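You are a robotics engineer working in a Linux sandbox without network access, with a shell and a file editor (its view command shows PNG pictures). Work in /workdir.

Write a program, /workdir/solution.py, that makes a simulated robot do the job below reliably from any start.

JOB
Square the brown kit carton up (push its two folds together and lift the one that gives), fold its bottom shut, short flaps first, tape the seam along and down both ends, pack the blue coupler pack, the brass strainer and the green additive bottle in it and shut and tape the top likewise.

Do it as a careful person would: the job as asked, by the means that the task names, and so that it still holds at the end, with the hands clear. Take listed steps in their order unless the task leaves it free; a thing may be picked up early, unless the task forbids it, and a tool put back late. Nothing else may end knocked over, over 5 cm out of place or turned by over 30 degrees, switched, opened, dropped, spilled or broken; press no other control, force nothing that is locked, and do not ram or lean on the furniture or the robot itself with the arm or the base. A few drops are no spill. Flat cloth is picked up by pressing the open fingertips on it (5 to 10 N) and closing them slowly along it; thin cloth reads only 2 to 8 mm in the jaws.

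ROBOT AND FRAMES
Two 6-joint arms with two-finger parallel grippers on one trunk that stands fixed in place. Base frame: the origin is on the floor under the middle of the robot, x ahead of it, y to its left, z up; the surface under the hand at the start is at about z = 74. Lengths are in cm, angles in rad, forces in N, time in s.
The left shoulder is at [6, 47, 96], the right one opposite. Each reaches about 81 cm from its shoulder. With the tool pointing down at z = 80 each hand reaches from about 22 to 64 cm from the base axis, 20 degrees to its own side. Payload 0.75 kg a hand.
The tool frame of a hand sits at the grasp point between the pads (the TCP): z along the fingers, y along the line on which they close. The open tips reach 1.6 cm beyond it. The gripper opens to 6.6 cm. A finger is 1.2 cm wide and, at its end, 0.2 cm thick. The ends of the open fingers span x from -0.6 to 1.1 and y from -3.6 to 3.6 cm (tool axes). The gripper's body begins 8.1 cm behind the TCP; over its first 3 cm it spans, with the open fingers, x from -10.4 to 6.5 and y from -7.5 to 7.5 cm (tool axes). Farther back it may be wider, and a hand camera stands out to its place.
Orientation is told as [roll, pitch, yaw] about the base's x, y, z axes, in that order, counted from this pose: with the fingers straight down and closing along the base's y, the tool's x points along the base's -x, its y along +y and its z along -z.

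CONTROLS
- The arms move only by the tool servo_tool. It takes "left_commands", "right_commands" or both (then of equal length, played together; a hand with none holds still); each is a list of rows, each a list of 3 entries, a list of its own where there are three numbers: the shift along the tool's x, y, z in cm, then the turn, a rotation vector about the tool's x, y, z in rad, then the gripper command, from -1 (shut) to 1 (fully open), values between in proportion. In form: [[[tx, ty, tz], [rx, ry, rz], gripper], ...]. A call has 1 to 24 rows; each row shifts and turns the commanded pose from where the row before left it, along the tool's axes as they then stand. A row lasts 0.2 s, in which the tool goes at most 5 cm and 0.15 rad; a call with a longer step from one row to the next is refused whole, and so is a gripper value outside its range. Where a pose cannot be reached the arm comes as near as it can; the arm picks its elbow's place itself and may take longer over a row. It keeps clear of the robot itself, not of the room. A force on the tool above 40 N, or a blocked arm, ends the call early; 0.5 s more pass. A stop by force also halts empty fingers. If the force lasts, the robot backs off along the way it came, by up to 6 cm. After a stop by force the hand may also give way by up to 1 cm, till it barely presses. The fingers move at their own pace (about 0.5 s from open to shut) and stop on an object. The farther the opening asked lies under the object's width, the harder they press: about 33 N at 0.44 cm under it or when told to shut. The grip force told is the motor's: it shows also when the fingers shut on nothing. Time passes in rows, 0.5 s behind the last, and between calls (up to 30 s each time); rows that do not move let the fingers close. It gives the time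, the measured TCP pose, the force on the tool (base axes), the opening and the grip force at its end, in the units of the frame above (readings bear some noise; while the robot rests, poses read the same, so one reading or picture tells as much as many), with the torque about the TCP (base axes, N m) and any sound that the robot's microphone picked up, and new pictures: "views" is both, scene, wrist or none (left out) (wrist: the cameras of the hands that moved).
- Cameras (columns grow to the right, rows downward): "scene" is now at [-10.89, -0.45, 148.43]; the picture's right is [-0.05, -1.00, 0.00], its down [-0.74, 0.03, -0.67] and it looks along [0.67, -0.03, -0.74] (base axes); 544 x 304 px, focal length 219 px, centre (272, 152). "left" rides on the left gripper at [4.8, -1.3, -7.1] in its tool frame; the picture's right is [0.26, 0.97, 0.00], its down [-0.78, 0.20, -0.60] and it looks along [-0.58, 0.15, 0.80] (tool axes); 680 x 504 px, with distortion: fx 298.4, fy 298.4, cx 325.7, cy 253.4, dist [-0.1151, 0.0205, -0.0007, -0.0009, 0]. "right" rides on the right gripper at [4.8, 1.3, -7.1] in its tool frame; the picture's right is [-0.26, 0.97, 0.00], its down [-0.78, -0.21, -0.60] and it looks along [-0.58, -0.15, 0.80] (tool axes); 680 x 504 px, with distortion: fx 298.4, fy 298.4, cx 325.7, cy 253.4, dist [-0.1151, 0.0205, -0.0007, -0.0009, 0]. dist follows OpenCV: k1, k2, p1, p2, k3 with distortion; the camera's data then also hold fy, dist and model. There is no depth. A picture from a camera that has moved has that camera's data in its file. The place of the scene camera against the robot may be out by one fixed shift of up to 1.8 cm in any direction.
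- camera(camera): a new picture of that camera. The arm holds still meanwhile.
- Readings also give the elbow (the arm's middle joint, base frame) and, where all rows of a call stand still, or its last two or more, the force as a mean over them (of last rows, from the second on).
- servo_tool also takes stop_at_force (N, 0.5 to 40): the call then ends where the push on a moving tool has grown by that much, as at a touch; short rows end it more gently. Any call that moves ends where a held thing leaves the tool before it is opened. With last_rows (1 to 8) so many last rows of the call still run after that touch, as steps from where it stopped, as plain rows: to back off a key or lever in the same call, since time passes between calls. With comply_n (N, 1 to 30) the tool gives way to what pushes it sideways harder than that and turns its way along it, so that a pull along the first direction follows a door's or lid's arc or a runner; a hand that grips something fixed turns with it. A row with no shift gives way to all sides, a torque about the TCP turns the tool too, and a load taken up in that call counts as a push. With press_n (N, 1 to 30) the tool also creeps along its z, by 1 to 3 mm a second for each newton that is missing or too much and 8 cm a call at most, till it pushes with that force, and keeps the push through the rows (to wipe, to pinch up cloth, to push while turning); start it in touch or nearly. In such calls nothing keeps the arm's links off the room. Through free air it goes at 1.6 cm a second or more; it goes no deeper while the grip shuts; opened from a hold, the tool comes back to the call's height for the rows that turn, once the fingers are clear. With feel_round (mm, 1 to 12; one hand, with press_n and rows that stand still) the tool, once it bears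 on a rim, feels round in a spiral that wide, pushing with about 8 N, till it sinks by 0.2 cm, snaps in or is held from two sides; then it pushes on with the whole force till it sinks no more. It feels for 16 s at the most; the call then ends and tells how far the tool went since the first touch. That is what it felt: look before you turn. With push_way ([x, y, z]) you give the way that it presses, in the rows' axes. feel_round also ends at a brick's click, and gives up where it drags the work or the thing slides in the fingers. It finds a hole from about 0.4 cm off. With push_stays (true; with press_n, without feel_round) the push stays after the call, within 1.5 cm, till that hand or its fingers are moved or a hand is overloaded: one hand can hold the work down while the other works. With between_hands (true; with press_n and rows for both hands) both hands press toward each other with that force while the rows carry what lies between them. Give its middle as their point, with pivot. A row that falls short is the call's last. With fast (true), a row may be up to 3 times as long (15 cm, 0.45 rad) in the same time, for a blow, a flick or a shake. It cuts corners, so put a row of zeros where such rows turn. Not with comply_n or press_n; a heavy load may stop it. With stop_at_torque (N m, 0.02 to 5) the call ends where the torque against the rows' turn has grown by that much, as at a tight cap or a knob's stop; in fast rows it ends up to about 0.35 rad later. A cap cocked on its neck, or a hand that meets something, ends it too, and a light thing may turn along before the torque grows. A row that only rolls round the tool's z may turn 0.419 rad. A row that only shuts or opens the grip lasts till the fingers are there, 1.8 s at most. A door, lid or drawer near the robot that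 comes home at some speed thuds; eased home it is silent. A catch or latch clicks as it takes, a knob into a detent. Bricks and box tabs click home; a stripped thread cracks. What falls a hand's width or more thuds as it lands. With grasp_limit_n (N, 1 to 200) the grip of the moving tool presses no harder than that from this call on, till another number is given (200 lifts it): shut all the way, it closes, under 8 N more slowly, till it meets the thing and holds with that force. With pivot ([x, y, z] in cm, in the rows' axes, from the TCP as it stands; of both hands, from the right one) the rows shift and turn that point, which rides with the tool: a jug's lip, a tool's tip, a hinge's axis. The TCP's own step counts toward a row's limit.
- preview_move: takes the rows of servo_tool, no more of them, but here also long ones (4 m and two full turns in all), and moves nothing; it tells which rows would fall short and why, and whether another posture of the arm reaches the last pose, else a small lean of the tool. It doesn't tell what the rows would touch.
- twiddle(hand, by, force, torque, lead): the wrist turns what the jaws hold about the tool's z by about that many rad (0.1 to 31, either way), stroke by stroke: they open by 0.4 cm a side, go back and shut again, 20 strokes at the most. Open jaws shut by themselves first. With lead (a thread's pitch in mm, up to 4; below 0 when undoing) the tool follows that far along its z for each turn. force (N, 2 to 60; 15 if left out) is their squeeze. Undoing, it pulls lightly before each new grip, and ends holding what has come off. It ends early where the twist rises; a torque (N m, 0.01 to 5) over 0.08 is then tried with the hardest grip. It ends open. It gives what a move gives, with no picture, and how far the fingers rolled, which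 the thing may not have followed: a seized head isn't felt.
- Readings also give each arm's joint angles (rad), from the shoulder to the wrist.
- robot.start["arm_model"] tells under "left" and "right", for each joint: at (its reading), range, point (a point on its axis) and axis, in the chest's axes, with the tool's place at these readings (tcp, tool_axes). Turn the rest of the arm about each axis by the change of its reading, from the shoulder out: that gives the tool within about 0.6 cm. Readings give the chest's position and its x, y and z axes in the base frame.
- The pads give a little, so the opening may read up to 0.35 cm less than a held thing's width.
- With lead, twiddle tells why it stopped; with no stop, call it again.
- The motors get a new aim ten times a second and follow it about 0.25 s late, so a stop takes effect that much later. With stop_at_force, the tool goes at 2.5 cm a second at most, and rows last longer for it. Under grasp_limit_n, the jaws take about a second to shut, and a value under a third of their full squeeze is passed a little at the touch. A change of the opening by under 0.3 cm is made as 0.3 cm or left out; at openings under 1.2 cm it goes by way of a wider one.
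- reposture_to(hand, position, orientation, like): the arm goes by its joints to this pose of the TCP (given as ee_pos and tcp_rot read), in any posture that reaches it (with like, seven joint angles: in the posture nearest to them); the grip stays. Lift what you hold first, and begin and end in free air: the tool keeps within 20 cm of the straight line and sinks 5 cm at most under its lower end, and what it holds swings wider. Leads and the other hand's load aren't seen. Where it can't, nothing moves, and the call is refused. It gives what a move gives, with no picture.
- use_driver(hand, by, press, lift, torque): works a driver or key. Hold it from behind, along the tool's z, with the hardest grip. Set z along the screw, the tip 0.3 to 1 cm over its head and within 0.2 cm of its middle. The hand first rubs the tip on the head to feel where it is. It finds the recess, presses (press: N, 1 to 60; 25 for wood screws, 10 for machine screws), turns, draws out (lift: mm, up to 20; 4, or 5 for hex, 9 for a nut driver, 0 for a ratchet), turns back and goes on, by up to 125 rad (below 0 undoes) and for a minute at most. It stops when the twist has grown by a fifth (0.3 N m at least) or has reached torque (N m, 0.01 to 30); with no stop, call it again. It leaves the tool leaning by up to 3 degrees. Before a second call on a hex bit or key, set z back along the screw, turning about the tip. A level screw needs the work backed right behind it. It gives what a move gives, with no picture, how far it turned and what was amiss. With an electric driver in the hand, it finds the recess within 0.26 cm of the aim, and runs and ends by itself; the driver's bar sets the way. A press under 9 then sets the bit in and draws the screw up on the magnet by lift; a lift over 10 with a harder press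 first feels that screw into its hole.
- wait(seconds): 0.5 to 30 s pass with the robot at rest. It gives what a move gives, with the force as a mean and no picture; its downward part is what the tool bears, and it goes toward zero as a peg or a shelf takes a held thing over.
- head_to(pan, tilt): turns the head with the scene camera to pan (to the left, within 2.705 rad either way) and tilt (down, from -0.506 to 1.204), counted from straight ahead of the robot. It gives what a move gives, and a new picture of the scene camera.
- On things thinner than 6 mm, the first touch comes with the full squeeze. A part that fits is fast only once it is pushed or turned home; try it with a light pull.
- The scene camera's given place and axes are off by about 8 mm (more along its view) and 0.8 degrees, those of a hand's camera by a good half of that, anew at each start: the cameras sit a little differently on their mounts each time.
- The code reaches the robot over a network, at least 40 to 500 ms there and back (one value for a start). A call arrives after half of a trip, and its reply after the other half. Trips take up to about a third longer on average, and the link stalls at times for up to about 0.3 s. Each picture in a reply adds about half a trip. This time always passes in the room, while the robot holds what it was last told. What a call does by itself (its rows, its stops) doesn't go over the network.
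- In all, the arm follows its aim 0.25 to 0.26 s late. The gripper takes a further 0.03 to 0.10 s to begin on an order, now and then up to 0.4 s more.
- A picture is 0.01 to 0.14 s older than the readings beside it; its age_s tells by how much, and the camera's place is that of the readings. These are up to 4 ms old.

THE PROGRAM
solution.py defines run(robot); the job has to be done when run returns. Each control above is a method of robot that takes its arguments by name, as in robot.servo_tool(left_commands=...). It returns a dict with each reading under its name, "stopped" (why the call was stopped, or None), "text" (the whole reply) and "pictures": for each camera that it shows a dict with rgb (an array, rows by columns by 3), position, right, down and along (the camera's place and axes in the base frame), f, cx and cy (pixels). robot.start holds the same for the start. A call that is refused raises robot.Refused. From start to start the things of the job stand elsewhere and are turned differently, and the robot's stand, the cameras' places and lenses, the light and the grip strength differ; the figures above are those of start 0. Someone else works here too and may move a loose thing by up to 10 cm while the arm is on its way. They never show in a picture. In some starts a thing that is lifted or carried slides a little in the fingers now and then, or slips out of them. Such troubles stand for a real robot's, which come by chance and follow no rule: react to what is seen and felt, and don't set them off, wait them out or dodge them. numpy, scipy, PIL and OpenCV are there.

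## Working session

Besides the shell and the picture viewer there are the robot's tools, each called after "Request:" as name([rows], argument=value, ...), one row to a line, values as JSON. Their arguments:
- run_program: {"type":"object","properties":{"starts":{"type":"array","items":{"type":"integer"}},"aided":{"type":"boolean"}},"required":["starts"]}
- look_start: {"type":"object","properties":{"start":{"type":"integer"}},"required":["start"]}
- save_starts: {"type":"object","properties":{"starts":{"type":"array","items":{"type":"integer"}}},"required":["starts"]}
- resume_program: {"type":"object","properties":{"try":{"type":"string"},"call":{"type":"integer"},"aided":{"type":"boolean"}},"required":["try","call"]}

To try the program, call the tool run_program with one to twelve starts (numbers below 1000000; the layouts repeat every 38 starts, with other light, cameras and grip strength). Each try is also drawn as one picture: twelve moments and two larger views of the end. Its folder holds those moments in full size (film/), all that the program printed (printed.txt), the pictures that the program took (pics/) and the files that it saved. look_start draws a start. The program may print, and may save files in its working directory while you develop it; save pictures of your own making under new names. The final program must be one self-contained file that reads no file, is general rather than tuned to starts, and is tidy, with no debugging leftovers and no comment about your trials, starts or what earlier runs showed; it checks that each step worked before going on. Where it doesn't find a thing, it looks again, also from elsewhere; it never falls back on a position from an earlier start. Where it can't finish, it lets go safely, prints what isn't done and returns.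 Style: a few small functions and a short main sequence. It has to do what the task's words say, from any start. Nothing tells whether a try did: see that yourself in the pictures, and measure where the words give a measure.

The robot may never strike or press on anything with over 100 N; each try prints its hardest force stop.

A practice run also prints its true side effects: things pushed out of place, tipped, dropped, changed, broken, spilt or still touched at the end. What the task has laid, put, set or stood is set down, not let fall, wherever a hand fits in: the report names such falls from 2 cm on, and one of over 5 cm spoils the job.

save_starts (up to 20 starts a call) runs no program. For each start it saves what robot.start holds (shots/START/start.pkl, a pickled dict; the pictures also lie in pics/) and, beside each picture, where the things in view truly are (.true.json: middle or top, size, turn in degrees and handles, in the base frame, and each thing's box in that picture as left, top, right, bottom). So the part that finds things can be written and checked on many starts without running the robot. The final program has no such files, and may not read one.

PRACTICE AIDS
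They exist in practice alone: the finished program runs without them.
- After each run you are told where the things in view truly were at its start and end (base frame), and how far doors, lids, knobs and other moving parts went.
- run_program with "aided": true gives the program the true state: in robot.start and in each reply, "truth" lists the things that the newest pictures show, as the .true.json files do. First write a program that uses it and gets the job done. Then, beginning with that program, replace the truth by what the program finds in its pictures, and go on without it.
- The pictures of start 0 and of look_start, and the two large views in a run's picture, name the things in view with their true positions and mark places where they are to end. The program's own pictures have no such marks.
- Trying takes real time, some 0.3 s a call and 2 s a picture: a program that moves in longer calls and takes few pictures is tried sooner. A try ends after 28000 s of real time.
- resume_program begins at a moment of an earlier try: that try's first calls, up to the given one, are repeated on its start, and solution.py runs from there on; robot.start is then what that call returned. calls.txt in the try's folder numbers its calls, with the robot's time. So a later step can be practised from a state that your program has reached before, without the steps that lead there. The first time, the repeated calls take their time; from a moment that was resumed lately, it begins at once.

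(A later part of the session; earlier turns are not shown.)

```bash
cd /workdir && cat dev/kin.py dev/vis.py dev/mot.py
```

```text
import itertools
from collections import namedtuple
from contextlib import suppress
from dataclasses import dataclass

import numpy as np
from numpy.linalg import inv
from scipy.ndimage import map_coordinates
import cv2
from scipy.spatial.transform import Rotation

TABLE = 74.0
SIDE = {'left': 1.0, 'right': -1.0}
X, Y, Z = np.eye(3)
QUARTER = np.pi / 2
DOWN = np.diag([-1.0, 1.0, -1.0])
UPPER, BEND, FORE, HAND = 30.585, 0.196, 30.0, 19.97
LOW = np.array([-3.05, -1.81, 0.035, -3.05, -1.83, -3.05])
HIGH = np.array([3.05, 1.22, 3.10, 3.05, 2.19, 3.05])


def turn(axis, angle):
    """Rotation matrix about a unit axis."""
    return cv2.Rodrigues(np.asarray(axis, float) * float(angle))[0]


def rotvec(R):
    return Rotation.from_matrix(R).as_rotvec()


def unit(v):
    return np.asarray(v, float) / np.linalg.norm(v)


def wrap(a, period=2 * np.pi):
    return (a + period / 2) % period - period / 2


def frame(p, R=np.eye(3)):
    T = np.eye(4)
    T[:3, :3], T[:3, 3] = R, p
    return T


def chain(hand, q):
    """The joints' points and axes, and the tool frame, at the joint angles q."""
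    s = -SIDE[hand]
    shoulder = np.array([6.0, -47.0 * s, 96.0])
    A = turn(Z, s * q[0])
    B = A @ turn(Y, q[1] + q[2])
    C = B @ turn(Z, s * q[3]) @ turn(Y, q[4])
    elbow = shoulder + A @ turn(Y, q[1] + BEND)[:, 2] * UPPER
    wrist = elbow + B[:, 2] * FORE
    return (np.array([shoulder, shoulder, elbow, wrist, wrist, wrist]),
            np.array([s * Z, A[:, 1], A[:, 1], s * B[:, 2], C[:, 1], s * C[:, 2]]),
            frame(wrist + C[:, 2] * HAND, C @ turn(Z, s * q[5])))


def forward(hand, q):
    return chain(hand, q)[2]


def torques(hand, q, loads):
    """Joint torques (N m) of forces (base axes) that act at points of the tool frame."""
    points, axes, T = chain(hand, q)
    return sum((np.cross(T[:3] @ np.r_[at, 1] - points, force) * axes).sum(1) for at, force in loads) / 100


def own_weight(hand, q):
    points, axes, _ = chain(hand, q)
    elbow, wrist = (points[2:4] - points[0]) @ np.cross(axes[1], Z)
    links = [0, 0.0916 * elbow + 0.0368 * wrist, 0.0368 * (wrist - elbow), 0, 0, 0]
    return torques(hand, q, [([-1.5, 0, -11], -7.84 * Z)]) + links


def postures(hand, T):
    """The two elbow-up joint vectors that give the tool frame T; none if it is too far."""
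    s = -SIDE[hand]
    w = T[:3, 3] - HAND * T[:3, 2] - [6.0, -47.0 * s, 96.0]
    d = np.linalg.norm(w)
    if not 12 < d < UPPER + FORE - 0.1:
        return []
    yaw = np.arctan2(w[1], w[0])
    upper = np.arccos(w[2] / d) - np.arccos((UPPER ** 2 + d * d - FORE ** 2) / (2 * UPPER * d))
    fore = np.arccos(w[2] / d) + np.arccos((FORE ** 2 + d * d - UPPER ** 2) / (2 * FORE * d))
    M = (turn(Z, yaw) @ turn(Y, fore)).T @ T[:3, :3]
    a, b = np.arctan2(M[1, 2], M[0, 2]), np.arccos(np.clip(M[2, 2], -1, 1))
    c = np.arctan2(M[2, 1], -M[2, 0])
    arm = [s * yaw, upper - BEND, fore - upper + BEND]
    return [np.array(arm + [s * a, b, s * c]),
            np.array(arm + [wrap(s * a + np.pi), -b, wrap(s * c + np.pi)])]


def inverse(hand, T, near):
    options = postures(hand, T)
    return min(options, key=lambda q: np.abs(q - near).sum()) if options else None


def tool(p, along, closing):
    """Tool frame at p with the fingers along one direction, closing nearest to another."""
    z = unit(along)
    y = unit(np.asarray(closing, float) - z * np.dot(closing, z))
    return frame(p, np.column_stack([np.cross(y, z), y, z]))


def blend(A, B, t):
    return frame(A[:3, 3] + t * (B[:3, 3] - A[:3, 3]), A[:3, :3] @ turn(rotvec(A[:3, :3].T @ B[:3, :3]), t))


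# ---------------------------------------------------------------- pictures

PLATE_TOP = np.array([[18.3, -55, 84.3], [18.3, 55, 84.3], [0, 55, 84.3], [0, -55, 84.3]])


def carry(T, points):
    return np.asarray(points, float) @ T[:3, :3].T + T[:3, 3]


def scatter(frames, points):
    """Each point carried by its own frame."""
    return np.einsum('nij,nj->ni', frames[:, :3, :3], points) + frames[:, :3, 3]


def nudge(x):
    """Frame from a shift and a rotation vector."""
    return frame(x[:3], turn(x[3:6], 1))


def on_table(x, y, yaw):
    return frame([x, y, TABLE], turn(Z, yaw))


def place_of(T):
    return np.array([T[0, 3], T[1, 3], np.arctan2(T[1, 0], T[0, 0])])


def joint_error(hand, q, cal):
    """True less read joint angles: fixed offsets, and a shoulder that bends under the arm."""
    return cal[6:12] + cal[12] * own_weight(hand, q) * np.eye(6)[1]


def true_pose(hand, q, cal):
    return forward(hand, q + joint_error(hand, q, cal))


class View:
    """One picture, its lens, and the colour maps that the searches run on."""

    def __init__(self, name, picture, q):
        self.name, self.q, self.rgb = name, q, picture['rgb']
        self.pose = frame(picture['position'], np.array([picture[k] for k in ('right', 'down', 'along')]).T)
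        self.tool = np.eye(4) if q is None else forward(name, q)
        self.mount = inv(self.tool) @ self.pose
        self.focal = np.array([picture['f'], picture.get('fy', picture['f'])])
        self.centre = np.array([picture['cx'], picture['cy']]) - 0.5
        self.dist = np.array(picture.get('dist', np.zeros(5)), float)
        smooth = cv2.GaussianBlur(self.rgb.astype(np.float32), (0, 0), 0.8)
        flat = smooth[::4, ::4].reshape(-1, 3)
        white = np.median(flat[flat.min(1) >= np.percentile(flat.min(1), 92)], axis=0)
        if np.ptp(white) > 0.25 * white.max():
            white = np.full(3, white.max())
        self.colour = smooth / white
        if q is None:
            cv2.fillPoly(self.colour, [self.pixels(PLATE_TOP).astype(np.int32)], (0, 0, 0))
        r, g, b = self.colour.transpose(2, 0, 1)
        self.bright = self.colour.max(2)
        self.brown = (r - b) / (r + b + 0.15)
        self.hue = cv2.cvtColor(cv2.GaussianBlur(self.colour.astype(np.float32), (0, 0), 0.8), cv2.COLOR_RGB2HSV)[..., 0]
        self.vivid = np.ptp(self.colour, axis=2) / (self.bright + 0.2)

    def correct(self, cal):
        """Take the camera's pose from a calibration."""
        c = cal[self.name]
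        self.tool = np.eye(4) if self.q is None else true_pose(self.name, self.q, c)
        self.pose = self.tool @ self.mount @ nudge(c)
        return self

    def pixels(self, points):
        d = (np.asarray(points, float) - self.pose[:3, 3]) @ self.pose[:3, :3]
        xy = d[..., :2] / np.maximum(d[..., 2:], 0.1)
        r = np.minimum((xy ** 2).sum(-1, keepdims=True), 4.0)
        k1, k2, p1, p2, _ = self.dist
        skew = np.array([p2, p1])
        return (xy * (1 + k1 * r + k2 * r * r + 2 * (xy @ skew)[..., None]) + r * skew) * self.focal + self.centre

    def rays(self, pixels):
        xy = (np.asarray(pixels, float).reshape(-1, 1, 2) - self.centre) / self.focal
        xy = cv2.undistortPointsIter(xy, np.eye(3), self.dist, None, None, (cv2.TERM_CRITERIA_COUNT, 20, 0))[:, 0]
        return np.column_stack([xy, np.ones(len(xy))]) @ self.pose[:3, :3].T

    def on_level(self, pixels, z):
        rays = self.rays(pixels)
        return self.pose[:3, 3] + rays * ((z - self.pose[2, 3]) / np.minimum(rays[:, 2:], -1e-3))


def sample(image, pixels):
    return map_coordinates(image, [pixels[..., 1], pixels[..., 0]], order=1, cval=np.nan)


def first_hit(eye, points, frames, halves):
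    """Share of the way from the eye to each point at which the first box is met."""
    back = inv(frames)
    start = (back[:, :3, :3] @ eye + back[:, :3, 3])[:, None]
    way = (points - eye) @ back[:, :3, :3].transpose(0, 2, 1) + 1e-9
    a, b = (-halves[:, None] - start) / way, (halves[:, None] - start) / way
    enter, leave = np.minimum(a, b).max(2), np.maximum(a, b).min(2)
    return np.where((enter < leave) & (enter > 0), enter, np.inf).min(0)


def outline(view, frames, halves, step=1.0):
    """Points on the silhouette of a set of boxes: box index, place in the box, pixel, outward normal."""
    eye, found = view.pose[:3, 3], []
    for i, (T, h) in enumerate(zip(frames, halves)):
        c = carry(inv(T), eye)
        for a, s, t in itertools.product(range(3), (-1, 1), (-1, 1)):
            corner, along = np.roll([0, s, t], a), np.eye(3)[a]
            if h[a] > 0.6 and np.count_nonzero(corner * c > h) == 1:
                p = corner * h + np.linspace(0.4 - h[a], h[a] - 0.4, int(2 * h[a] / step) + 1)[:, None] * along
                out = unit(np.cross(along, p[0] - c))
                out = T[:3, :3] @ out * np.sign(out @ corner)
                found.append((np.full(len(p), i), p, carry(T, p), np.tile(out, (len(p), 1))))
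    index, local, world, out = (np.concatenate(v) for v in zip(*found))
    out *= np.linalg.norm(world - eye, axis=1, keepdims=True) / view.focal[0]
    free = (world - eye) @ view.pose[:3, 2] > 2
    for gap in (0.3, 2.0, 5.0):
        free &= np.isinf(first_hit(eye, world + gap * out, frames, halves))
    pixel = view.pixels(world[free])
    tangent = view.pixels(world[free] + 0.01 * np.cross(out[free], world[free] - eye)) - pixel
    normal = tangent[:, ::-1] * [-1, 1] / np.linalg.norm(tangent, axis=1, keepdims=True)
    return index[free], local[free], pixel, normal


def brown_edges(view, pixel, normal, reach):
    """Where brown ends along each normal, and which of these edges are clear."""
    steps = np.arange(-reach - 3, reach + 3.1)
    line = pixel[:, None] + steps[:, None] * normal[:, None]
    brown, bright = sample(view.brown, line), sample(view.bright, line)
    blue = sample(view.colour[..., 2], line)
    drop = np.nan_to_num(brown[:, :-4] - brown[:, 4:])
    clear = (drop > 0.055) & (brown[:, :-4] > 0.09) & (brown[:, 4:] < 0.11) & (bright[:, 4:] > 0.42)
    score = np.nan_to_num(blue[:, 3:-1] - blue[:, 1:-3])
    best = np.clip((score * clear * (1 - 0.5 * np.abs(steps[2:-2]) / (reach + 1))).argmax(1), 1, score.shape[1] - 2)
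    rows = np.arange(len(pixel))
    a, b, c = (score[rows, best + k] for k in (-1, 0, 1))
    offset = steps[best + 2] + np.clip(0.5 * (a - c) / np.minimum(a - 2 * b + c, -1e-6), -0.5, 0.5)
    return pixel + offset[:, None] * normal, clear[rows, best] & (b > 0.03) & (b >= np.maximum(a, c))


def match(view, model, reach, edges=brown_edges):
    index, local, pixel, normal = outline(view, *model)
    seen, good = edges(view, pixel, normal, reach)
    return index[good], local[good], seen[good], normal[good]


def misfit(view, frames, matches):
    index, local, seen, normal = matches
    return ((view.pixels(scatter(frames[index], local)) - seen) * normal).sum(1)


def settle(residual, x, prior, spread, noise, rounds=3, trust=0.15):
    """Robust Gauss-Newton steps on pixel residuals, with a Gaussian prior."""
    x = np.array(x, float)
    for _ in range(rounds):
        r = residual(x)
        J = np.column_stack([(residual(x + d * 1e-3) - r) * 1e3 for d in np.diag(spread)])
        w = trust / (noise ** 2 + r ** 2)
        x -= spread * np.linalg.solve(J.T @ (J * w[:, None]) + np.eye(len(x)), J.T @ (w * r) + (x - prior) / spread)
    return x


# ---------------------------------------------------------------- the carton's shape

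LENGTH, WIDTH, DEPTH, BOARD, FLAP, SLOT = 22.0, 15.0, 10.0, 0.36, 7.6, 0.35
LYING = np.column_stack([X, -Z, Y])


def carton(T, angle=np.pi / 2, bottom=np.zeros(4), top=np.zeros(4)):
    """The twelve boards of the carton. Its frame has x along the seam and z from bottom to top;
    the walls are counted -x, -y, +x, +y, and a flap's angle grows as it is folded in."""
    slant = WIDTH / 2 * np.array([np.cos(angle), -np.sin(angle), 0])
    corners = [s * LENGTH / 2 * X + t * slant for s, t in ((-1, -1), (-1, 1), (1, 1), (1, -1), (-1, -1))]
    frames, halves = [], []
    for i, (a, b) in enumerate(zip(corners, corners[1:])):
        half, height = np.linalg.norm(b - a) / 2, DEPTH / 2 + BOARD * (0.5 + i % 2)
        R = turn(Z, np.arctan2(b[1] - a[1], b[0] - a[0]))
        wall = T @ frame((a + b) / 2 - R[:, 1] * BOARD / 2, R)
        frames.append(wall)
        halves.append([half, BOARD / 2, height])
        for end, fold in ((-1, bottom[i]), (1, top[i])):
            frames.append(wall @ frame(end * height * Z, turn(X, -end * fold)) @ frame(end * FLAP / 2 * Z))
            halves.append([half - SLOT, BOARD / 2, FLAP / 2])
    return np.array(frames), np.array(halves)


def lying(x, y, yaw, angle):
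    """Frame of the carton on its long wall; x, y is the middle of that wall."""
    return frame([x, y, TABLE + BOARD], turn(Z, yaw)) @ frame(WIDTH / 2 * np.array([np.cos(angle), 0, np.sin(angle)]), LYING)


# ---------------------------------------------------------------- motion

FRICTION = np.array([0.003, 0.017, 0.009, 0.003, 0.0055, 0.004])
SAG = np.array([0, 0.0033, 0.0018, 0.013, 0.011, 0])
GIVE = np.array([0.007, 0.004, 0.004, 0.0113, 0.008, 0.09])
TIP = np.array([0.3, 0, 1.6])
HULL = np.array([[x, s * y, z] for s in (-1, 1) for x, y, z in (
    (0.3, 3.6, 1.6), (2.7, 5.7, -4), (-2.7, 5.7, -4), (1.6, 7.5, -8), (-1.6, 7.5, -8), (6.4, 2.2, -8),
    (-10.2, 2.2, -9.8), (-11.2, 2.2, -12), (3, 3, -21), (-3, 3, -21))])
REST = np.array([0.1, -0.25, 1.85, 0, 1.3, 0])


class Stuck(Exception):
    """A step of the job can't be done."""


class Rig:
    """The robot, with its calibration and with moves to true poses in the base frame."""

    def __init__(self, robot):
        self.robot, self.reply = robot, robot.start
        self.cal = {'scene': np.zeros(6), 'left': np.zeros(13), 'right': np.zeros(13)}
        self.aim = {h: self.read_pose(h) for h in SIDE}
        self.goal = {h: self.joints(h) for h in SIDE}
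        self.lead = {h: np.zeros(6) for h in SIDE}
        self.grip = {h: 1.0 for h in SIDE}
        self.push = {h: np.zeros(3) for h in SIDE}
        self.point = {h: TIP for h in SIDE}
        self.load = {h: [] for h in SIDE}
        self.hull = {h: HULL for h in SIDE}
        self.tall = self.shape = self.carton = self.home = self.held = None
        self.kit = {}
        self.heard = ''

    def anchor(self, *hands):
        """Command the present poses outright, so that the commanded poses are known."""
        for hand in hands:
            self.relax(hand)
            q = self.goal[hand] - SAG * own_weight(hand, self.goal[hand])
            T = self.aim[hand] = forward(hand, q)
            try:
                self.reply = self.robot.reposture_to(hand=hand, position=T[:3, 3].tolist(), like=np.insert(q, 2, 0).tolist(),
                                                     orientation=Rotation.from_matrix(T[:3, :3] @ DOWN).as_euler('xyz').tolist())
            except self.robot.Refused:
                self.aim[hand] = self.read_pose(hand)

    def read_pose(self, hand):
        return frame(self.reply[hand + '_ee_pos'], Rotation.from_euler('xyz', self.reply[hand + '_tcp_rot']).as_matrix() @ DOWN)

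    def joints(self, hand):
        return np.delete(self.reply[hand + '_joint angles'], 2)

    def pose(self, hand):
        return true_pose(hand, self.joints(hand), self.cal[hand])

    def target(self, hand):
        return true_pose(hand, self.goal[hand], self.cal[hand])

    def tip(self, hand):
        return carry(self.pose(hand), TIP)

    def lag(self, hand):
        """How far the fingertips, or the point that works in their place, are from where they were sent."""
        return carry(self.pose(hand) - self.target(hand), self.point[hand])

    def views(self):
        return [View(n, p, self.joints(n) if n in SIDE else None).correct(self.cal) for n, p in self.reply['pictures'].items()]

    def look(self, name):
        picture = self.robot.camera(camera=name)['pictures'][name]
        return View(name, picture, self.joints(name) if name in SIDE else None).correct(self.cal)

    def solve(self, hand, T, near):
        q = inverse(hand, T, near)
        if q is None:
            raise Stuck('the %s hand cannot reach %s' % (hand, T[:3, 3].round(1)))
        return np.clip(q - joint_error(hand, q, self.cal[hand]), LOW, HIGH)

    def track(self, hand, q, stop):
        """Joint vectors on the way to a stop: straight to a frame, or by the joints to a joint vector."""
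        if stop.ndim == 1:
            return np.linspace(q, stop, 13)
        start, path = true_pose(hand, q, self.cal[hand]), [q]
        for t in np.linspace(0, 1, 13)[1:]:
            path.append(self.solve(hand, blend(start, stop, t), path[-1]))

    def plan(self, stops, speed):
        """One joint vector a row for each hand; the hands pass their stops together."""
        paths = {h: [self.goal[h]] for h in stops}
        for k in range(max(map(len, stops.values()))):
            for h, s in stops.items():
                paths[h].extend(self.track(h, paths[h][-1], s[min(k, len(s) - 1)])[1:])
        cost = 1e-6
        for h, path in paths.items():
            T = np.array([forward(h, q) for q in path])
            D = inv(T[:-1]) @ T[1:]
            cost = np.maximum.reduce([cost + np.zeros(len(D)), np.linalg.norm(D[:, :3, 3], axis=1) / (0.2 * speed),
                                      np.linalg.norm(rotvec(D[:, :3, :3]), axis=1) / min(0.11, 0.012 * speed),
                                      np.abs(np.diff(path, axis=0)).max(1) / 0.15])
        clock = np.r_[0, np.cumsum(cost)]
        ticks = np.linspace(0, clock[-1], int(np.ceil(clock[-1])) + 1)[1:]
        return {h: np.column_stack([np.interp(ticks, clock, j) for j in np.transpose(p)]) for h, p in paths.items()}

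    def rows(self, hand, path, pushes):
        """Servo rows along a joint path, led by what friction, weight and the wanted push hold back."""
        rows = []
        for q, self.push[hand] in zip(path, pushes):
            step = q - self.goal[hand]
            most = np.minimum(10 * np.abs(step), 1.3 * FRICTION)
            self.lead[hand] = self.lead[hand] + np.clip(np.sign(step) * FRICTION - self.lead[hand], -most, most)
            strain = GIVE * torques(hand, q, [(self.point[hand], self.push[hand])] + self.load[hand]) - SAG * own_weight(hand, q)
            D = inv(self.aim[hand]) @ forward(hand, np.clip(q + self.lead[hand] + strain, LOW, HIGH))
            shift, spin = D[:3, 3], rotvec(D[:3, :3])
            shift, spin = shift / max(1, np.linalg.norm(shift) / 4.95), spin / max(1, np.linalg.norm(spin) / 0.149)
            self.goal[hand], self.aim[hand] = q, self.aim[hand] @ nudge(np.r_[shift, spin])
            rows.append([shift.tolist(), spin.tolist(), float(self.grip[hand])])
        return rows

    def attempt(self, left=None, right=None, speed=18.0, views='none', rest=0, push=None, **options):
        """Move one or both hands through their stops. False if the robot stopped on the way."""
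        stops = {h: s if isinstance(s, list) else [s] for h, s in (('left', left), ('right', right)) if s is not None}
        paths = {h: np.vstack([p] + [p[-1]] * rest) for h, p in self.plan(stops, speed).items()}
        count = len(next(iter(paths.values())))
        share = np.minimum(np.arange(1, count + 1) / (count - rest), 1)[:, None]
        pushes = {h: self.push[h] * (1 - share) + (push or self.push).get(h, self.push[h]) * share for h in stops}
        self.heard = ''
        for k in range(0, count, 24):
            commands = {h + '_commands': self.rows(h, p[k:k + 24], pushes[h][k:k + 24]) for h, p in paths.items()}
            self.reply = self.robot.servo_tool(views=views if k + 24 >= count else 'none', **commands, **options)
            self.heard += self.reply.get('heard', '')
            if self.reply['stopped'] or any('out of reach' in key for key in self.reply):
                self.anchor(*SIDE)
                return False
        return True

    def move(self, tries=1, **motion):
        if not any(self.attempt(**motion) for _ in range(tries)):
            raise Stuck('an arm was stopped on its way')

    def floor(self, points):
        """The height under which a travelling hand might meet something."""
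        x = points[:, 0]
        height = np.maximum(np.where(x < 22, 13.0, 9.5), np.minimum(1.6 * (x - 58), 30) * (np.abs(points[:, 1] + 20) < 38))
        if self.tall is not None:
            U, extent = self.tall
            height = np.maximum(height, (extent[2] + 1.5) * (np.abs(carry(inv(U), points))[:, :2] < extent[:2] + 5).all(1))
        return TABLE + height

    def clear_path(self, hand, end):
        """Joint vectors to the end: over everything on the table, and off the other arm's side."""
        def hull(q):
            return carry(true_pose(hand, q, self.cal[hand]), self.hull[hand])
        path = np.linspace(self.goal[hand], end, 13)
        inmost = min(4, *((SIDE[hand] * hull(q)[:, 1]).min() - 1 for q in path[[0, -1]]))
        lift = np.zeros(len(path))
        for k, q in enumerate(path):
            while (SIDE[hand] * hull(q)[:, 1]).min() < inmost:
                q[0] -= 0.02
            while lift[k] < 1 and (lambda p: (p[:, 2] < self.floor(p)).any())(hull(q - lift[k] * np.eye(6)[1])):
                lift[k] += 0.02
        path[:, 1] -= np.minimum(np.maximum.accumulate(lift), np.maximum.accumulate(lift[::-1])[::-1])
        return [*path, end]

    def travel(self, speed=22.0, views='none', **ways):
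        """Take hands through free air to joint vectors, or to the first frames of the ways that they are to follow."""
        ends = {h: self.posture(h, w) if isinstance(w, list) else w for h, w in ways.items()}
        self.move(speed=speed, views=views, rest=int(views != 'none'), **{h: self.clear_path(h, q) for h, q in ends.items()})
        for h, q in ends.items():
            if np.abs(self.joints(h) - q).max() > 1.5:
                raise Stuck('the %s wrist took another posture' % h)

    def posture(self, hand, way):
        """The joint vector at the first frame from which the whole way is followed best."""
        def cost(q):
            path = [q]
            for T in way[1:]:
                path.extend(self.track(hand, path[-1], T))
            pinched = np.maximum(0.12 - np.minimum(path - LOW, HIGH - path), 0).max(0).sum()
            return 200 * pinched + np.abs(q - self.goal[hand]).sum() + np.abs(q[3:]).sum() / 2
        options = [self.solve(hand, way[0], q) for q in postures(hand, way[0]) or [self.goal[hand]]]
        return min(options, key=cost)

    def trim(self, *hands, within=0.15):
        """Work off what friction and load have left of the last move."""
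        for _ in range(3):
            off = [h for h in hands if within < np.linalg.norm((self.pose(h) - self.target(h))[:3, 3]) < 1.5]
            if not off:
                break
            for h in off:
                error = self.goal[h] - self.joints(h)
                pull = np.where(error * self.lead[h] < 0, np.sign(error) * FRICTION * 0.8, self.lead[h] + error)
                self.lead[h] = np.where(np.abs(error) > 0.0015, pull, self.lead[h])
            self.move(rest=1, **{h: self.goal[h] for h in off})

    def relax(self, *hands):
        """Stop pressing: aim at where the hands are."""
        for h in hands:
            self.goal[h], self.lead[h], self.push[h] = self.joints(h), np.zeros(6), np.zeros(3)

    def jaws(self, force=200, **openings):
        """Set the openings in cm and wait for the fingers."""
        self.grip.update({h: w / 3.3 - 1 for h, w in openings.items()})
        return self.attempt(rest=3, grasp_limit_n=force, **{h: self.goal[h] for h in openings})

    def width(self, hand):
        return self.reply[hand + '_grip_width']


def tips(p, along, camera):
    """Tool frame with the fingertips at p, pointing along one direction, the camera toward another."""
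    return tool(p, along, np.cross(along, camera)) @ frame(-TIP)


def eased(hand, T, reach=58.5, point=TIP):
    """The tool frame leant about its fingertips, or another point, toward the shoulder till the arm reaches it."""
    shoulder, pivot = np.array([6.0, 47.0 * SIDE[hand], 96.0]), carry(T, point)
    for _ in range(120):
        wrist = carry(T, -HAND * Z)
        if np.linalg.norm(wrist - shoulder) < reach:
            break
        T = frame(pivot, turn(unit(np.cross(pivot - wrist, pivot - shoulder)), 0.01)) @ frame(-pivot) @ T
    return T


def gaze(hand, eye, target, roll):
    """Tool frame that puts the hand's camera at eye, with the target seen just clear of the fingers."""
    camera = np.array([4.8, -1.3 * SIDE[hand], -7.1])
    line = tool(camera, [-0.2, 0.05 * SIDE[hand], 1], Y)
    return tool(eye, np.subtract(target, eye), Y) @ frame(0, turn(Z, roll)) @ inv(line)
```

```bash
cd /workdir && cat dev/fit.py dev/box.py dev/cal.py dev/pick.py
```

```text
# ---------------------------------------------------------------- the loose things

COMPASS = np.array([np.cos(np.arange(24) * np.pi / 12), np.sin(np.arange(24) * np.pi / 12)])
ANY_YAW = np.arange(12) * np.pi / 6


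def block(xs, ys, zs):
    return np.array(list(itertools.product(xs, ys, zs)), float)


def rod(a, b, radius, sides=6):
    """Corners of a prism from a to b."""
    R = tool(0, np.subtract(b, a), Z + 1e-3 * Y)[:3, :3]
    ring = np.array([radius * R @ turn(Z, 2 * np.pi * k / sides)[:, 0] for k in range(sides)])
    return np.vstack([ring + a, ring + b])


@dataclass(eq=False)
class Thing:
    """A loose thing: its tints (ranges of hue and vividness), half size, coloured parts, ways to rest,
    and grips (point, axis, width)."""
    name: str
    tints: list
    half: tuple
    parts: list
    rests: list = (np.eye(3),)
    grips: list = ()


Sighting = namedtuple('Sighting', 'misfit frame seen sure')
PACK = Thing('blue coupler pack', [(200, 240, 0.2, 1), (180, 270, 0.04, 1)], (4.5, 2.4, 1.7),
             [block((-4.5, 4.5), (-2.4, 2.4), (-1.7, 1.7))],
             [np.eye(3), turn(X, QUARTER), turn(Y, QUARTER)], [(0.6 * Z, Y, 4.8), (0 * Z, Z, 3.4)])
STRAINER = Thing('brass strainer', [(39, 54, 0.15, 1)], (2.6, 2.35, 1.2),
                 [np.vstack([rod([-2.6, -1, 0], [2.6, -1, 0], 1.27), rod([1.0, 1.3, 0], [1.3, 1.8, 0], 0.87)])],
                 [np.eye(3), turn(X, np.pi)], [(-0.8 * Y, X, 5.2), ([-1.8, -1, 0], Y, 2.7)])
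BOTTLE = Thing('green additive bottle', [(105, 165, 0.07, 1)], (2.5, 1.6, 3.9),
               [np.vstack([block((-2.5, 2.5), (-0.85, 0.85), (-3.5, 1.8)), block((-1.8, 1.8), (-1.55, 1.55), (-3.5, 1.8))])],
               [np.eye(3), turn(X, QUARTER), turn(Y, QUARTER)], [(0.4 * Z, Y, 3.2), (0.4 * Z, X, 5.0)])
GUN = Thing('tape gun', [(-14, 14, 0.25, 1)], (15.35, 6.25, 2.9),
            [rod([3.3, 0.85, 2.4], [3.3, 0.85, 2.45], 3.63, 24), block((-15.35, -2.7), (-2.67, -0.63), (-2.0, 1.2))])
SHEET = Thing('flat carton', [(26, 42, 0.14, 0.4)], (18.5, 13.1, 0.45), [block((-11, 26), (-13.1, 13.1), (-0.45, 0.45))])
KIT = (PACK, STRAINER, BOTTLE)


def contours(view, low, high, dull, gaudy):
    mask = ((view.hue - low) % 360 < high - low) & (view.vivid > dull)
    mask = cv2.morphologyEx(mask.astype(np.uint8), cv2.MORPH_CLOSE, np.ones((3, 3)))
    mask &= cv2.dilate(view.vivid, np.ones((5, 5))) < gaudy
    return cv2.findContours(mask, cv2.RETR_LIST, cv2.CHAIN_APPROX_NONE)[0]


def patches(view, thing):
    """For each patch of a thing's colour: how far it reaches each way, and where nothing cuts it off."""
    cover = cv2.erode(((view.bright < 0.33) & (view.vivid < 0.12)).astype(np.uint8), np.ones((3, 3)))
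    cover = cv2.dilate(cover, np.ones((11, 11)), borderType=cv2.BORDER_CONSTANT, borderValue=1)
    found = []
    for line in (line for tint in thing.tints for line in contours(view, *tint)):
        if cv2.contourArea(line, True) < -12:
            far = line[(line[:, 0] @ COMPASS).argmax(0), 0]
            found.append([(far * COMPASS.T).sum(1) + 0.5, 1 - cover[far[:, 1], far[:, 0]]])
    return np.reshape(found, (-1, 2, 24))


def reaches(view, thing, T):
    return np.array([(view.pixels(carry(T, p)) @ COMPASS).max(0) for p in thing.parts])


def fit_thing(view, found, thing, T, spread):
    """Move a thing's frame till its parts fill the nearest patches."""
    def residual(x):
        return reaches(view, thing, T @ nudge(x)) + x[6] - seen
    x = prior = np.zeros(7)
    scale = view.focal[0] / np.linalg.norm(T[:3, 3] - view.pose[:3, 3])
    seen, sure = found[np.abs(reaches(view, thing, T)[:, None] - found[:, 0]).sum(2).argmin(1)].transpose(1, 0, 2)
    for noise in (1.0, 0.3, 0.1):
        x = settle(lambda x: (residual(x) * sure).ravel(), x, prior, np.r_[spread, 1] + 1e-6, noise * scale, 2, 20 * noise)
    off = residual(x) / scale
    return Sighting(np.minimum(np.where(sure, np.abs(off), np.maximum(-off, 0.35)), 2).mean(), T @ nudge(x), seen, sure)


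def resting(thing, R):
    """A thing's frame, turned by R, over the point that it rests on."""
    return frame(np.abs(R[2]) @ thing.half * Z, R)


def find_thing(view, thing, yaws=ANY_YAW, level=TABLE, boards=None):
    """The best sighting of a thing on the table that the boards would not hide, or None."""
    found, sightings = patches(view, thing), []
    for (reach, _), (tumbled, R) in itertools.product(found, enumerate(thing.rests)):
        rest = resting(thing, R)
        part = carry(rest, thing.parts[0])
        middle = view.on_level(COMPASS @ reach / 12, level + part[:, 2].mean())[0]
        size = reach.mean() / (view.pixels(part - part.mean(0) + middle) @ COMPASS).max(0).mean()
        hidden = boards and first_hit(view.pose[:3, 3], middle[None], boards[0], boards[1] + 0.5)[0] < 1
        if 0.55 < size < 1.5 and 18 < middle[0] < 76 and abs(middle[1]) < 85 and not hidden:
            for yaw in yaws:
                start = frame(middle, turn(Z, yaw)) @ frame(-part.mean(0)) @ rest
                s = fit_thing(view, found, thing, start, np.r_[9 - 9 * np.abs(R[2]), np.abs(R[2])])
                sightings.append(s._replace(misfit=s.misfit + 0.07 * bool(tumbled)))
    return min((s for s in sightings if s.misfit < 0.4), key=lambda s: s.misfit, default=None)


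# ---------------------------------------------------------------- finding the carton

def tube(x):
    """The carton on its long wall: x, y, yaw and the angle of its end walls."""
    return carton(lying(*x), x[3])


def upended(x):
    """The carton standing on its open top flaps: x, y, yaw and the four flaps that are up."""
    return carton(on_table(*x[:3]) @ frame(13.15 * Z), QUARTER + SKEW, top=x[3:])


def upright(x):
    """The carton standing on its shut bottom: x, y, yaw and the four flaps that are up."""
    return carton(on_table(*x[:3]) @ frame(5.7 * Z), QUARTER - SKEW, bottom=SHUT, top=x[3:])


FLAT, SKEW = 0.035, 0.04
OPEN, SHUT, SPREAD = np.zeros(4), np.full(4, QUARTER), np.array([0, -0.85, 0, -0.85])
FOLDS = [OPEN, SHUT * [1, 0, 1, 0], SHUT * [1, 0.5, 1, 0.5], SHUT]
FORMS = {tube: [[FLAT], [0.4], [0.9], [1.4]], upended: FOLDS, upright: FOLDS + [SPREAD, SPREAD + FOLDS[1]]}


def seek(view, shape, x, span):
    """Shift and turn the carton to where its outline best parts brown from the rest."""
    brown = np.clip((view.brown - 0.04) / 0.08, 0, 1) * (view.bright > 0.2)
    clear = (1 - brown) * np.where(view.bright > 0.42, 1, 0.5)
    shifts, best = block(*[np.arange(-span, span + 1)] * 2, [0]), (0, x)
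    for swing in np.linspace(-0.8, 0.8, 21):
        model = shape(x + swing * np.eye(len(x))[2])
        index, local, _, normal = outline(view, *model, 2.0)
        pixel = view.pixels(scatter(model[0][index], local) + shifts[:, None])
        score = np.nan_to_num(sample(brown, pixel - 3 * normal) * sample(clear, pixel + 3 * normal)).mean(1)
        score -= 0.004 * np.linalg.norm(shifts, axis=1) + 0.1 * abs(swing)
        if score.max() > best[0]:
            best = score.max(), x + np.r_[shifts[score.argmax(), :2], swing, np.zeros(len(x) - 3)]
    return best[1]


def locate(view, shape, guess, bend, span=13):
    """The share of the carton's outline that a scene view bears out, and its measures, from a guess at them."""
    x = prior = seek(view, shape, np.array(guess, float), span)
    spread = np.r_[2, 2, 0.15, np.full(len(x) - 3, bend)]
    for reach in (9, 6, 4, 3, 3):
        matches = match(view, shape(x), reach)
        x = settle(lambda x: misfit(view, shape(x)[0], matches), x, prior, spread, reach / 4, 2, 0.5)
    _, _, pixel, normal = outline(view, *shape(x))
    inside, outside = pixel - 3 * normal, pixel + 3 * normal
    shown = np.count_nonzero((sample(view.bright, outside) > 0.45) & (sample(view.bright, inside) > 0.35))
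    close = np.count_nonzero(np.abs(misfit(view, shape(x)[0], matches)) < 1.5)
    return close / max(45, shown), x


# ---------------------------------------------------------------- calibration

FINGERTIPS = np.array([[0.8, -3.3, 1.6], [0.8, 3.3, 1.6]])
ARM_SPREAD = np.r_[[0.4] * 3, [0.008] * 3, 0.02, 0.015, 0.015, 0.05, 0.03, 0.04, 0.001]
SURVEY = {'left': [((25, 13, 113), 0.7), ((49, 20, 105), 1.8), ((37, 38, 100), -0.7), ((49, 40, 113), -0.7), ((34, 18, 113), -1.4)],
          'right': [((49, -42, 104), -1.9), ((26, -21, 106), -0.5), ((25, -27, 105), 1.2), ((33, -50, 102), 2.1), ((51, -43, 104), 0.9)]}


def fingertips(views):
    """Pixels of the open fingers' corners: the fingers are what stays dark in all of a hand's views."""
    view = views[0]
    dark = cv2.morphologyEx((np.max([v.bright for v in views], axis=0) < 0.55).astype(np.uint8), cv2.MORPH_OPEN, np.ones((3, 3)))
    pixels, corners = np.argwhere(dark)[:, ::-1], []
    for guess, way in zip(view.pixels(carry(view.tool, FINGERTIPS)), ([0.7, -1], [-0.7, -1])):
        near = np.vstack([pixels[np.linalg.norm(pixels - guess, axis=1) < 55], guess - np.multiply(way, 55)])
        corners.append(near[np.argsort(near @ way)[-3:]].mean(0) + np.multiply(way, 0.9))
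    return np.array(corners)


def find_flat(view):
    """Place of the flat carton in a scene view."""
    share, measures = max((locate(view, tube, [41, y, -QUARTER, FLAT], 0.01) for y in (-22, 0)), key=lambda fit: fit[0])
    if share < 0.45:
        raise Stuck('the flat carton is not to be seen')
    return measures[:3]


def landmarks(views, flat):
    """The flat carton and the loose things, each with its rough place and the sightings that agree with it."""
    for thing in (SHEET, PACK, STRAINER, GUN):
        seen = [(v, s) for v in views for s in [find_thing(v, thing, flat[2:] if thing is SHEET else ANY_YAW)] if s]
        places = [flat] if thing is SHEET else [place_of(s.frame) for _, s in seen]
        if places:
            place = min(places, key=lambda p: np.minimum(np.linalg.norm((places - p) * [1, 1, 5], axis=1), 10).sum())
            yield thing, place, [(v, s) for v, s in seen if np.linalg.norm(s.frame[:2, 3] - place[:2]) < 12]


def adjust(views, flat):
    """Fit joint offsets and camera mounts to the fingertips, the loose things and the flat carton's edges."""
    scene, marks = views[-1], list(landmarks(views, flat))
    hands = [[v for v in views if v.name == h] for h in SIDE]
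    corners = [fingertips(own) for own in hands]

    def unpack(x):
        cal = {'scene': x[:6], 'left': x[6:19], 'right': x[19:32]}
        for view in views:
            view.correct(cal)
        return cal, x[32:].reshape(-1, 3)

    def residual(x):
        places = unpack(x)[1]
        parts = [np.repeat(own[0].pixels(carry(own[0].tool, FINGERTIPS)) - c, 40) / 2 for own, c in zip(hands, corners)]
        for (thing, _, seen), place in list(zip(marks, places))[bool(matches):]:
            parts += [((reaches(v, thing, on_table(*place)) - s.seen) * s.sure).ravel() * 0.7 for v, s in seen]
        frames = carton(lying(*places[0], FLAT), FLAT)[0]
        return np.concatenate(parts + [misfit(v, frames, m) for v, m in zip(views, matches)])

    x = prior = np.r_[np.zeros(32), np.ravel([place for _, place, _ in marks])]
    spread, matches = np.r_[[1.5] * 3, [0.015] * 3, ARM_SPREAD, ARM_SPREAD, [5, 5, 0.3] * len(marks)], []
    for noise in (12, 5, 2):
        x = settle(residual, x, prior, spread, noise, 2, 0.1 * noise)
    for reach in (10, 6, 4):
        model = carton(lying(*unpack(x)[1][0], FLAT), FLAT)
        matches = [match(v, model, 3 if v is scene else reach) for v in views]
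        x = settle(residual, x, prior, spread, reach / 7, 2)
    cal, places = unpack(x)
    frames = carton(lying(*places[0], FLAT), FLAT)[0]
    close = {v: np.count_nonzero(np.abs(misfit(v, frames, m)) < 1.5) for v, m in zip(views, matches)}
    return cal if all(sum(close[v] > 20 for v in own) >= 3 for own in hands) else None


def calibrate(rig):
    """Look at the table from several postures to learn where the hands and cameras truly are."""
    rig.anchor(*SIDE)
    rig.travel(left=REST, right=REST)
    rig.reply = rig.robot.head_to(pan=-0.1, tilt=0.76)
    flat = find_flat(rig.views()[0])
    for aside in (0, 3, -3, 6):
        middle, views = np.r_[np.clip(flat[:2] + [aside, -7.5], [31, -41], [54, -10]), TABLE], []
        for k in range(5):
            stops = {h: postures(h, gaze(h, SURVEY[h][k][0], middle, SURVEY[h][k][1]))[0] for h in SIDE}
            rig.move(views='wrist', rest=1, speed=22, **stops)
            views += rig.views()
        views.append(rig.look('scene'))
        before, flat = flat, find_flat(views[-1])
        cal = np.abs(flat - before).max() < 1.5 and adjust(views, flat)
        if cal:
            rig.cal = cal
            return
    raise Stuck('the views of the flat carton do not agree')


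# ---------------------------------------------------------------- picking and placing

PLATE = (frame([0, 0, 80]), (19, 60, 5))
LOOKOUTS = [('left', (30, 28, 110), (45, 22)), ('left', (34, 10, 112), (48, 0)), ('left', (40, 16, 110), (26, 8)),
            ('right', (30, -48, 110), (44, -52))]


def search(rig, thing):
    """Frame of a thing on the table, from the scene camera or else from a hand's."""
    seen = best_sighting(rig, [rig.look('scene')], thing)
    for hand, eye, aim in LOOKOUTS:
        if not seen:
            rig.travel(views='both', **{'left': REST, 'right': REST, hand: [gaze(hand, eye, (*aim, TABLE), 0)]})
            seen = best_sighting(rig, rig.views(), thing)
    if not seen:
        raise Stuck('the %s is not to be seen' % thing.name)
    return seen.frame


def best_sighting(rig, views, thing):
    boards = rig.shape and rig.shape(rig.carton)
    return min(filter(None, (find_thing(v, thing, boards=boards) for v in views)), key=lambda s: s.misfit, default=None)


def hand_points(opening):
    """Points all over the hand, in its tool frame."""
    taper = [(z, min((1.6 - z) / 5.6, 1)) for z in np.arange(1.6, -8, -0.8)]
    half = np.vstack([block((-0.25 - 2.45 * k, 0.8 + 1.9 * k), [opening / 2 + 0.2 + 2.1 * k], [z]) for z, k in taper] + [
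        block((-1.6, 1.6), np.arange(0.5, 7.6), (-8, -9.9)), block(np.arange(2.4, 6.5), [2.2], (-7.2, -9.2)),
        block(np.arange(-11, -2), [2.2], (-9.8, -13.6)), block((-2.5, 2.5), [2.5], np.arange(-21, -10))])
    return np.vstack([half, half * [1, -1, 1]])


def thing_points(thing):
    return block(*[np.linspace(-h, h, 5) for h in thing.half])


def room(points, boxes):
    """The least distance of the points from the boxes."""
    frames, halves = (np.array(v) for v in zip(*boxes))
    return (np.abs((points - frames[:, None, :3, 3]) @ frames[:, :3, :3]) - halves[:, None]).max(2).min()


def squeeze(points, boxes):
    """A cost that grows as the points near the boxes."""
    return 3 * np.exp(-2 * room(points, boxes))


def grasps(thing, T):
    """Ways to take a thing that lies at T, the plainest first: awkwardness, tool frame and width."""
    found = []
    for point, axis, width in thing.grips:
        closing = T[:3, :3] @ axis
        if abs(closing[2]) < 0.1:
            for side, pitch, roll in itertools.product((-1, 1), np.linspace(-0.64, 0.64, 9), np.linspace(-0.24, 0.24, 5)):
                G = tool(carry(T, point), -Z, side * closing) @ frame(0, turn(X, roll) @ turn(Y, pitch)) @ frame(0.75 * Z - TIP)
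                lowest = carry(G, HULL)[:, 2].min()
                awkward = 0.1 * np.linalg.norm(point) + 4 * abs(roll) + 0.6 * pitch ** 2
                found.append((awkward, frame(max(TABLE + 0.45 - lowest, 0) * Z) @ G, width))
    return sorted(found, key=lambda g: g[0])


def effort(way, points, boxes):
    """The cost of a way to the left hand, and the turn of its wrist at the start."""
    joints = np.array([(postures('left', T) or [HIGH])[0] for T in way])
    if (joints[:, 2:] < [0.55, -2, 0.2, -2.8]).any() or (joints[:, 2:] > [3, 2, 2, 2.8]).any():
        return np.inf, 0
    return squeeze(np.vstack([carry(T, points) for T in way]), boxes), joints[0] @ [1, 0, 0, -1, 0, -1]


def plan_transfer(thing, T, spots, boxes, near):
    """The best tool frames to take a thing at T and to set it on one of the spots, and its width; or None."""
    rest = resting(thing, max(thing.rests, key=lambda R: R[2] @ T[2, :3]))
    places = [(worse + squeeze(carry(spot @ rest, thing_points(thing)), boxes), spot @ rest) for worse, spot in spots]
    best = 9, None
    for awkward, G, width in grasps(thing, T):
        taking, wrist = effort([G, G @ frame(-9 * Z)], hand_points(6.6), boxes)
        taking += awkward + 0.2 * max(carry(G, HULL)[:, 0].max() - max(58, T[0, 3] + 3), 0) * (T[1, 3] < 30)
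        taking += 0.04 * np.linalg.norm((G - near)[:3, :3])
        for worse, P in places:
            if taking + worse < best[0]:
                down = P @ inv(T) @ G
                setting, turned = effort([down] + [eased('left', frame(h * Z) @ down) for h in (5, 11)],
                                         hand_points(min(width + 1.2, 6.6)), boxes)
                cost = taking + worse + setting + 0.05 * abs(turned - wrist)
                if cost < best[0] and abs(turned - wrist) < 2.6:
                    best = cost, (G, down, width)
    return best[1]


def drag(rig, hand, start, end):
    """Press the open fingertips on a thing and slide it over the table."""
    rig.grip[hand] = 1
    rig.travel(**{hand: [eased(hand, frame(8 * Z) @ start), start, end]})
    rig.move(speed=10, **{hand: frame(0.6 * Z) @ start})
    rig.move(speed=1.5, push={hand: -9 * Z}, **{hand: start})
    rig.move(speed=7, rest=1, **{hand: end})
    rig.move(speed=3, push={hand: 0 * Z}, **{hand: frame(Z) @ end})
    rig.move(**{hand: eased(hand, frame(10 * Z) @ end)})


def hover(rig, thing, spots, boxes):
    """Hold the left hand over a thing till its own camera sees it where the plan has it."""
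    rig.grip['left'], fresh, searched = 1, False, False
    for _ in range(7):
        T = rig.kit[thing]
        plan = plan_transfer(thing, T, spots, boxes, rig.target('left'))
        if plan is None:
            toward = unit([6 - T[0, 3], 47 - T[1, 3], 0])
            top = eased('left', tips(T[:3, 3] + (T[2, 3] - TABLE) * Z, -Z, toward))
            drag(rig, 'left', top, frame(7 * toward) @ top)
            rig.kit[thing], fresh, searched = frame(7 * toward) @ T, False, False
            continue
        above = plan[0] @ frame(-9 * Z)
        if fresh and np.linalg.norm((above - rig.target('left'))[:3] * [5, 5, 5, 1]) < 3:
            return plan
        rig.travel(views='wrist', left=rig.solve('left', above, postures('left', above)[0]))
        fresh = best_sighting(rig, rig.views(), thing)
        if fresh:
            rig.kit[thing] = fresh.frame
        elif searched:
            return plan
        else:
            rig.travel(left=REST)
            rig.kit[thing], searched = search(rig, thing), True
    raise Stuck('the hand finds no way to the %s' % thing.name)


def way_over(start, end, points, boxes):
    """Tool frames from over the start to over the end, just high enough to pass the boxes."""
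    level = [blend(start, end, t) for t in np.linspace(0, 1, 13)]
    lifts = [1 + max([1.5] + [h for h in range(3, 22, 2) if room(carry(frame(h * Z) @ T, points), boxes) < 2]) for T in level]
    lifts = np.maximum.accumulate(np.maximum(lifts, lifts[1:] + [0]))
    ups = [frame(h * Z) @ T for h, T in zip(lifts, level)] + [frame(h * Z) @ end for h in np.linspace(lifts[-1], 2.5, 4)]
    return [eased('left', T, 59.3) for T in ups]


def lower(rig, stops):
    """Take the left hand down through its stops, as long as it meets nothing."""
    for stop in stops:
        if stop is stops[-1]:
            rig.trim('left')
        rig.move(speed=4 if stop is stops[-1] else 8, rest=1, left=stop)
        if rig.lag('left')[2] > 0.9:
            raise Stuck('the hand meets something on its way down')


def transfer(rig, thing, spots, boxes):
    """Pick a thing up with the left hand and set it down on one of the spots, or else back where it was."""
    def held():
        return abs(rig.width('left') - width) < 0.9
    boxes = boxes + [PLATE] + [(T, other.half) for other, T in rig.kit.items() if other is not thing]
    G, down, width = hover(rig, thing, spots, boxes)
    rig.move(speed=10, rest=1, views='wrist', left=[G @ frame(-8 * Z), G @ frame(-3.5 * Z)])
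    seen = best_sighting(rig, rig.views(), thing)
    if seen and seen.misfit < 0.25 and np.linalg.norm((seen.frame - rig.kit[thing])[:3, 3]) > 2:
        raise Stuck('the %s has been moved' % thing.name)
    lower(rig, [G])
    rig.jaws(force=13, left=0)
    if not held():
        rig.jaws(left=6.6)
        raise Stuck('the %s was not grasped' % thing.name)
    inside = inv(G) @ rig.kit[thing]
    way = way_over(G, down, np.vstack([hand_points(width), carry(inside, thing_points(thing))]), boxes)
    try:
        rig.move(speed=14, left=way[:-3])
        lower(rig, way[-3:] + [down])
    except Stuck:
        if held():
            rig.move(speed=10, left=way_over(G, rig.target('left'), hand_points(6.6) + 4 * Z, boxes)[::-1])
            lower(rig, [G])
            rig.jaws(left=6.6)
            raise
    if not held():
        raise Stuck('the %s slipped out of the hand' % thing.name)
    rig.jaws(left=min(width + 1.1, 6.6))
    rig.kit[thing] = down @ inside
    rig.move(speed=10, left=way[:-5:-1] + [eased('left', frame(max(way[-4][2, 3] - down[2, 3], 8) * Z) @ down)])
```

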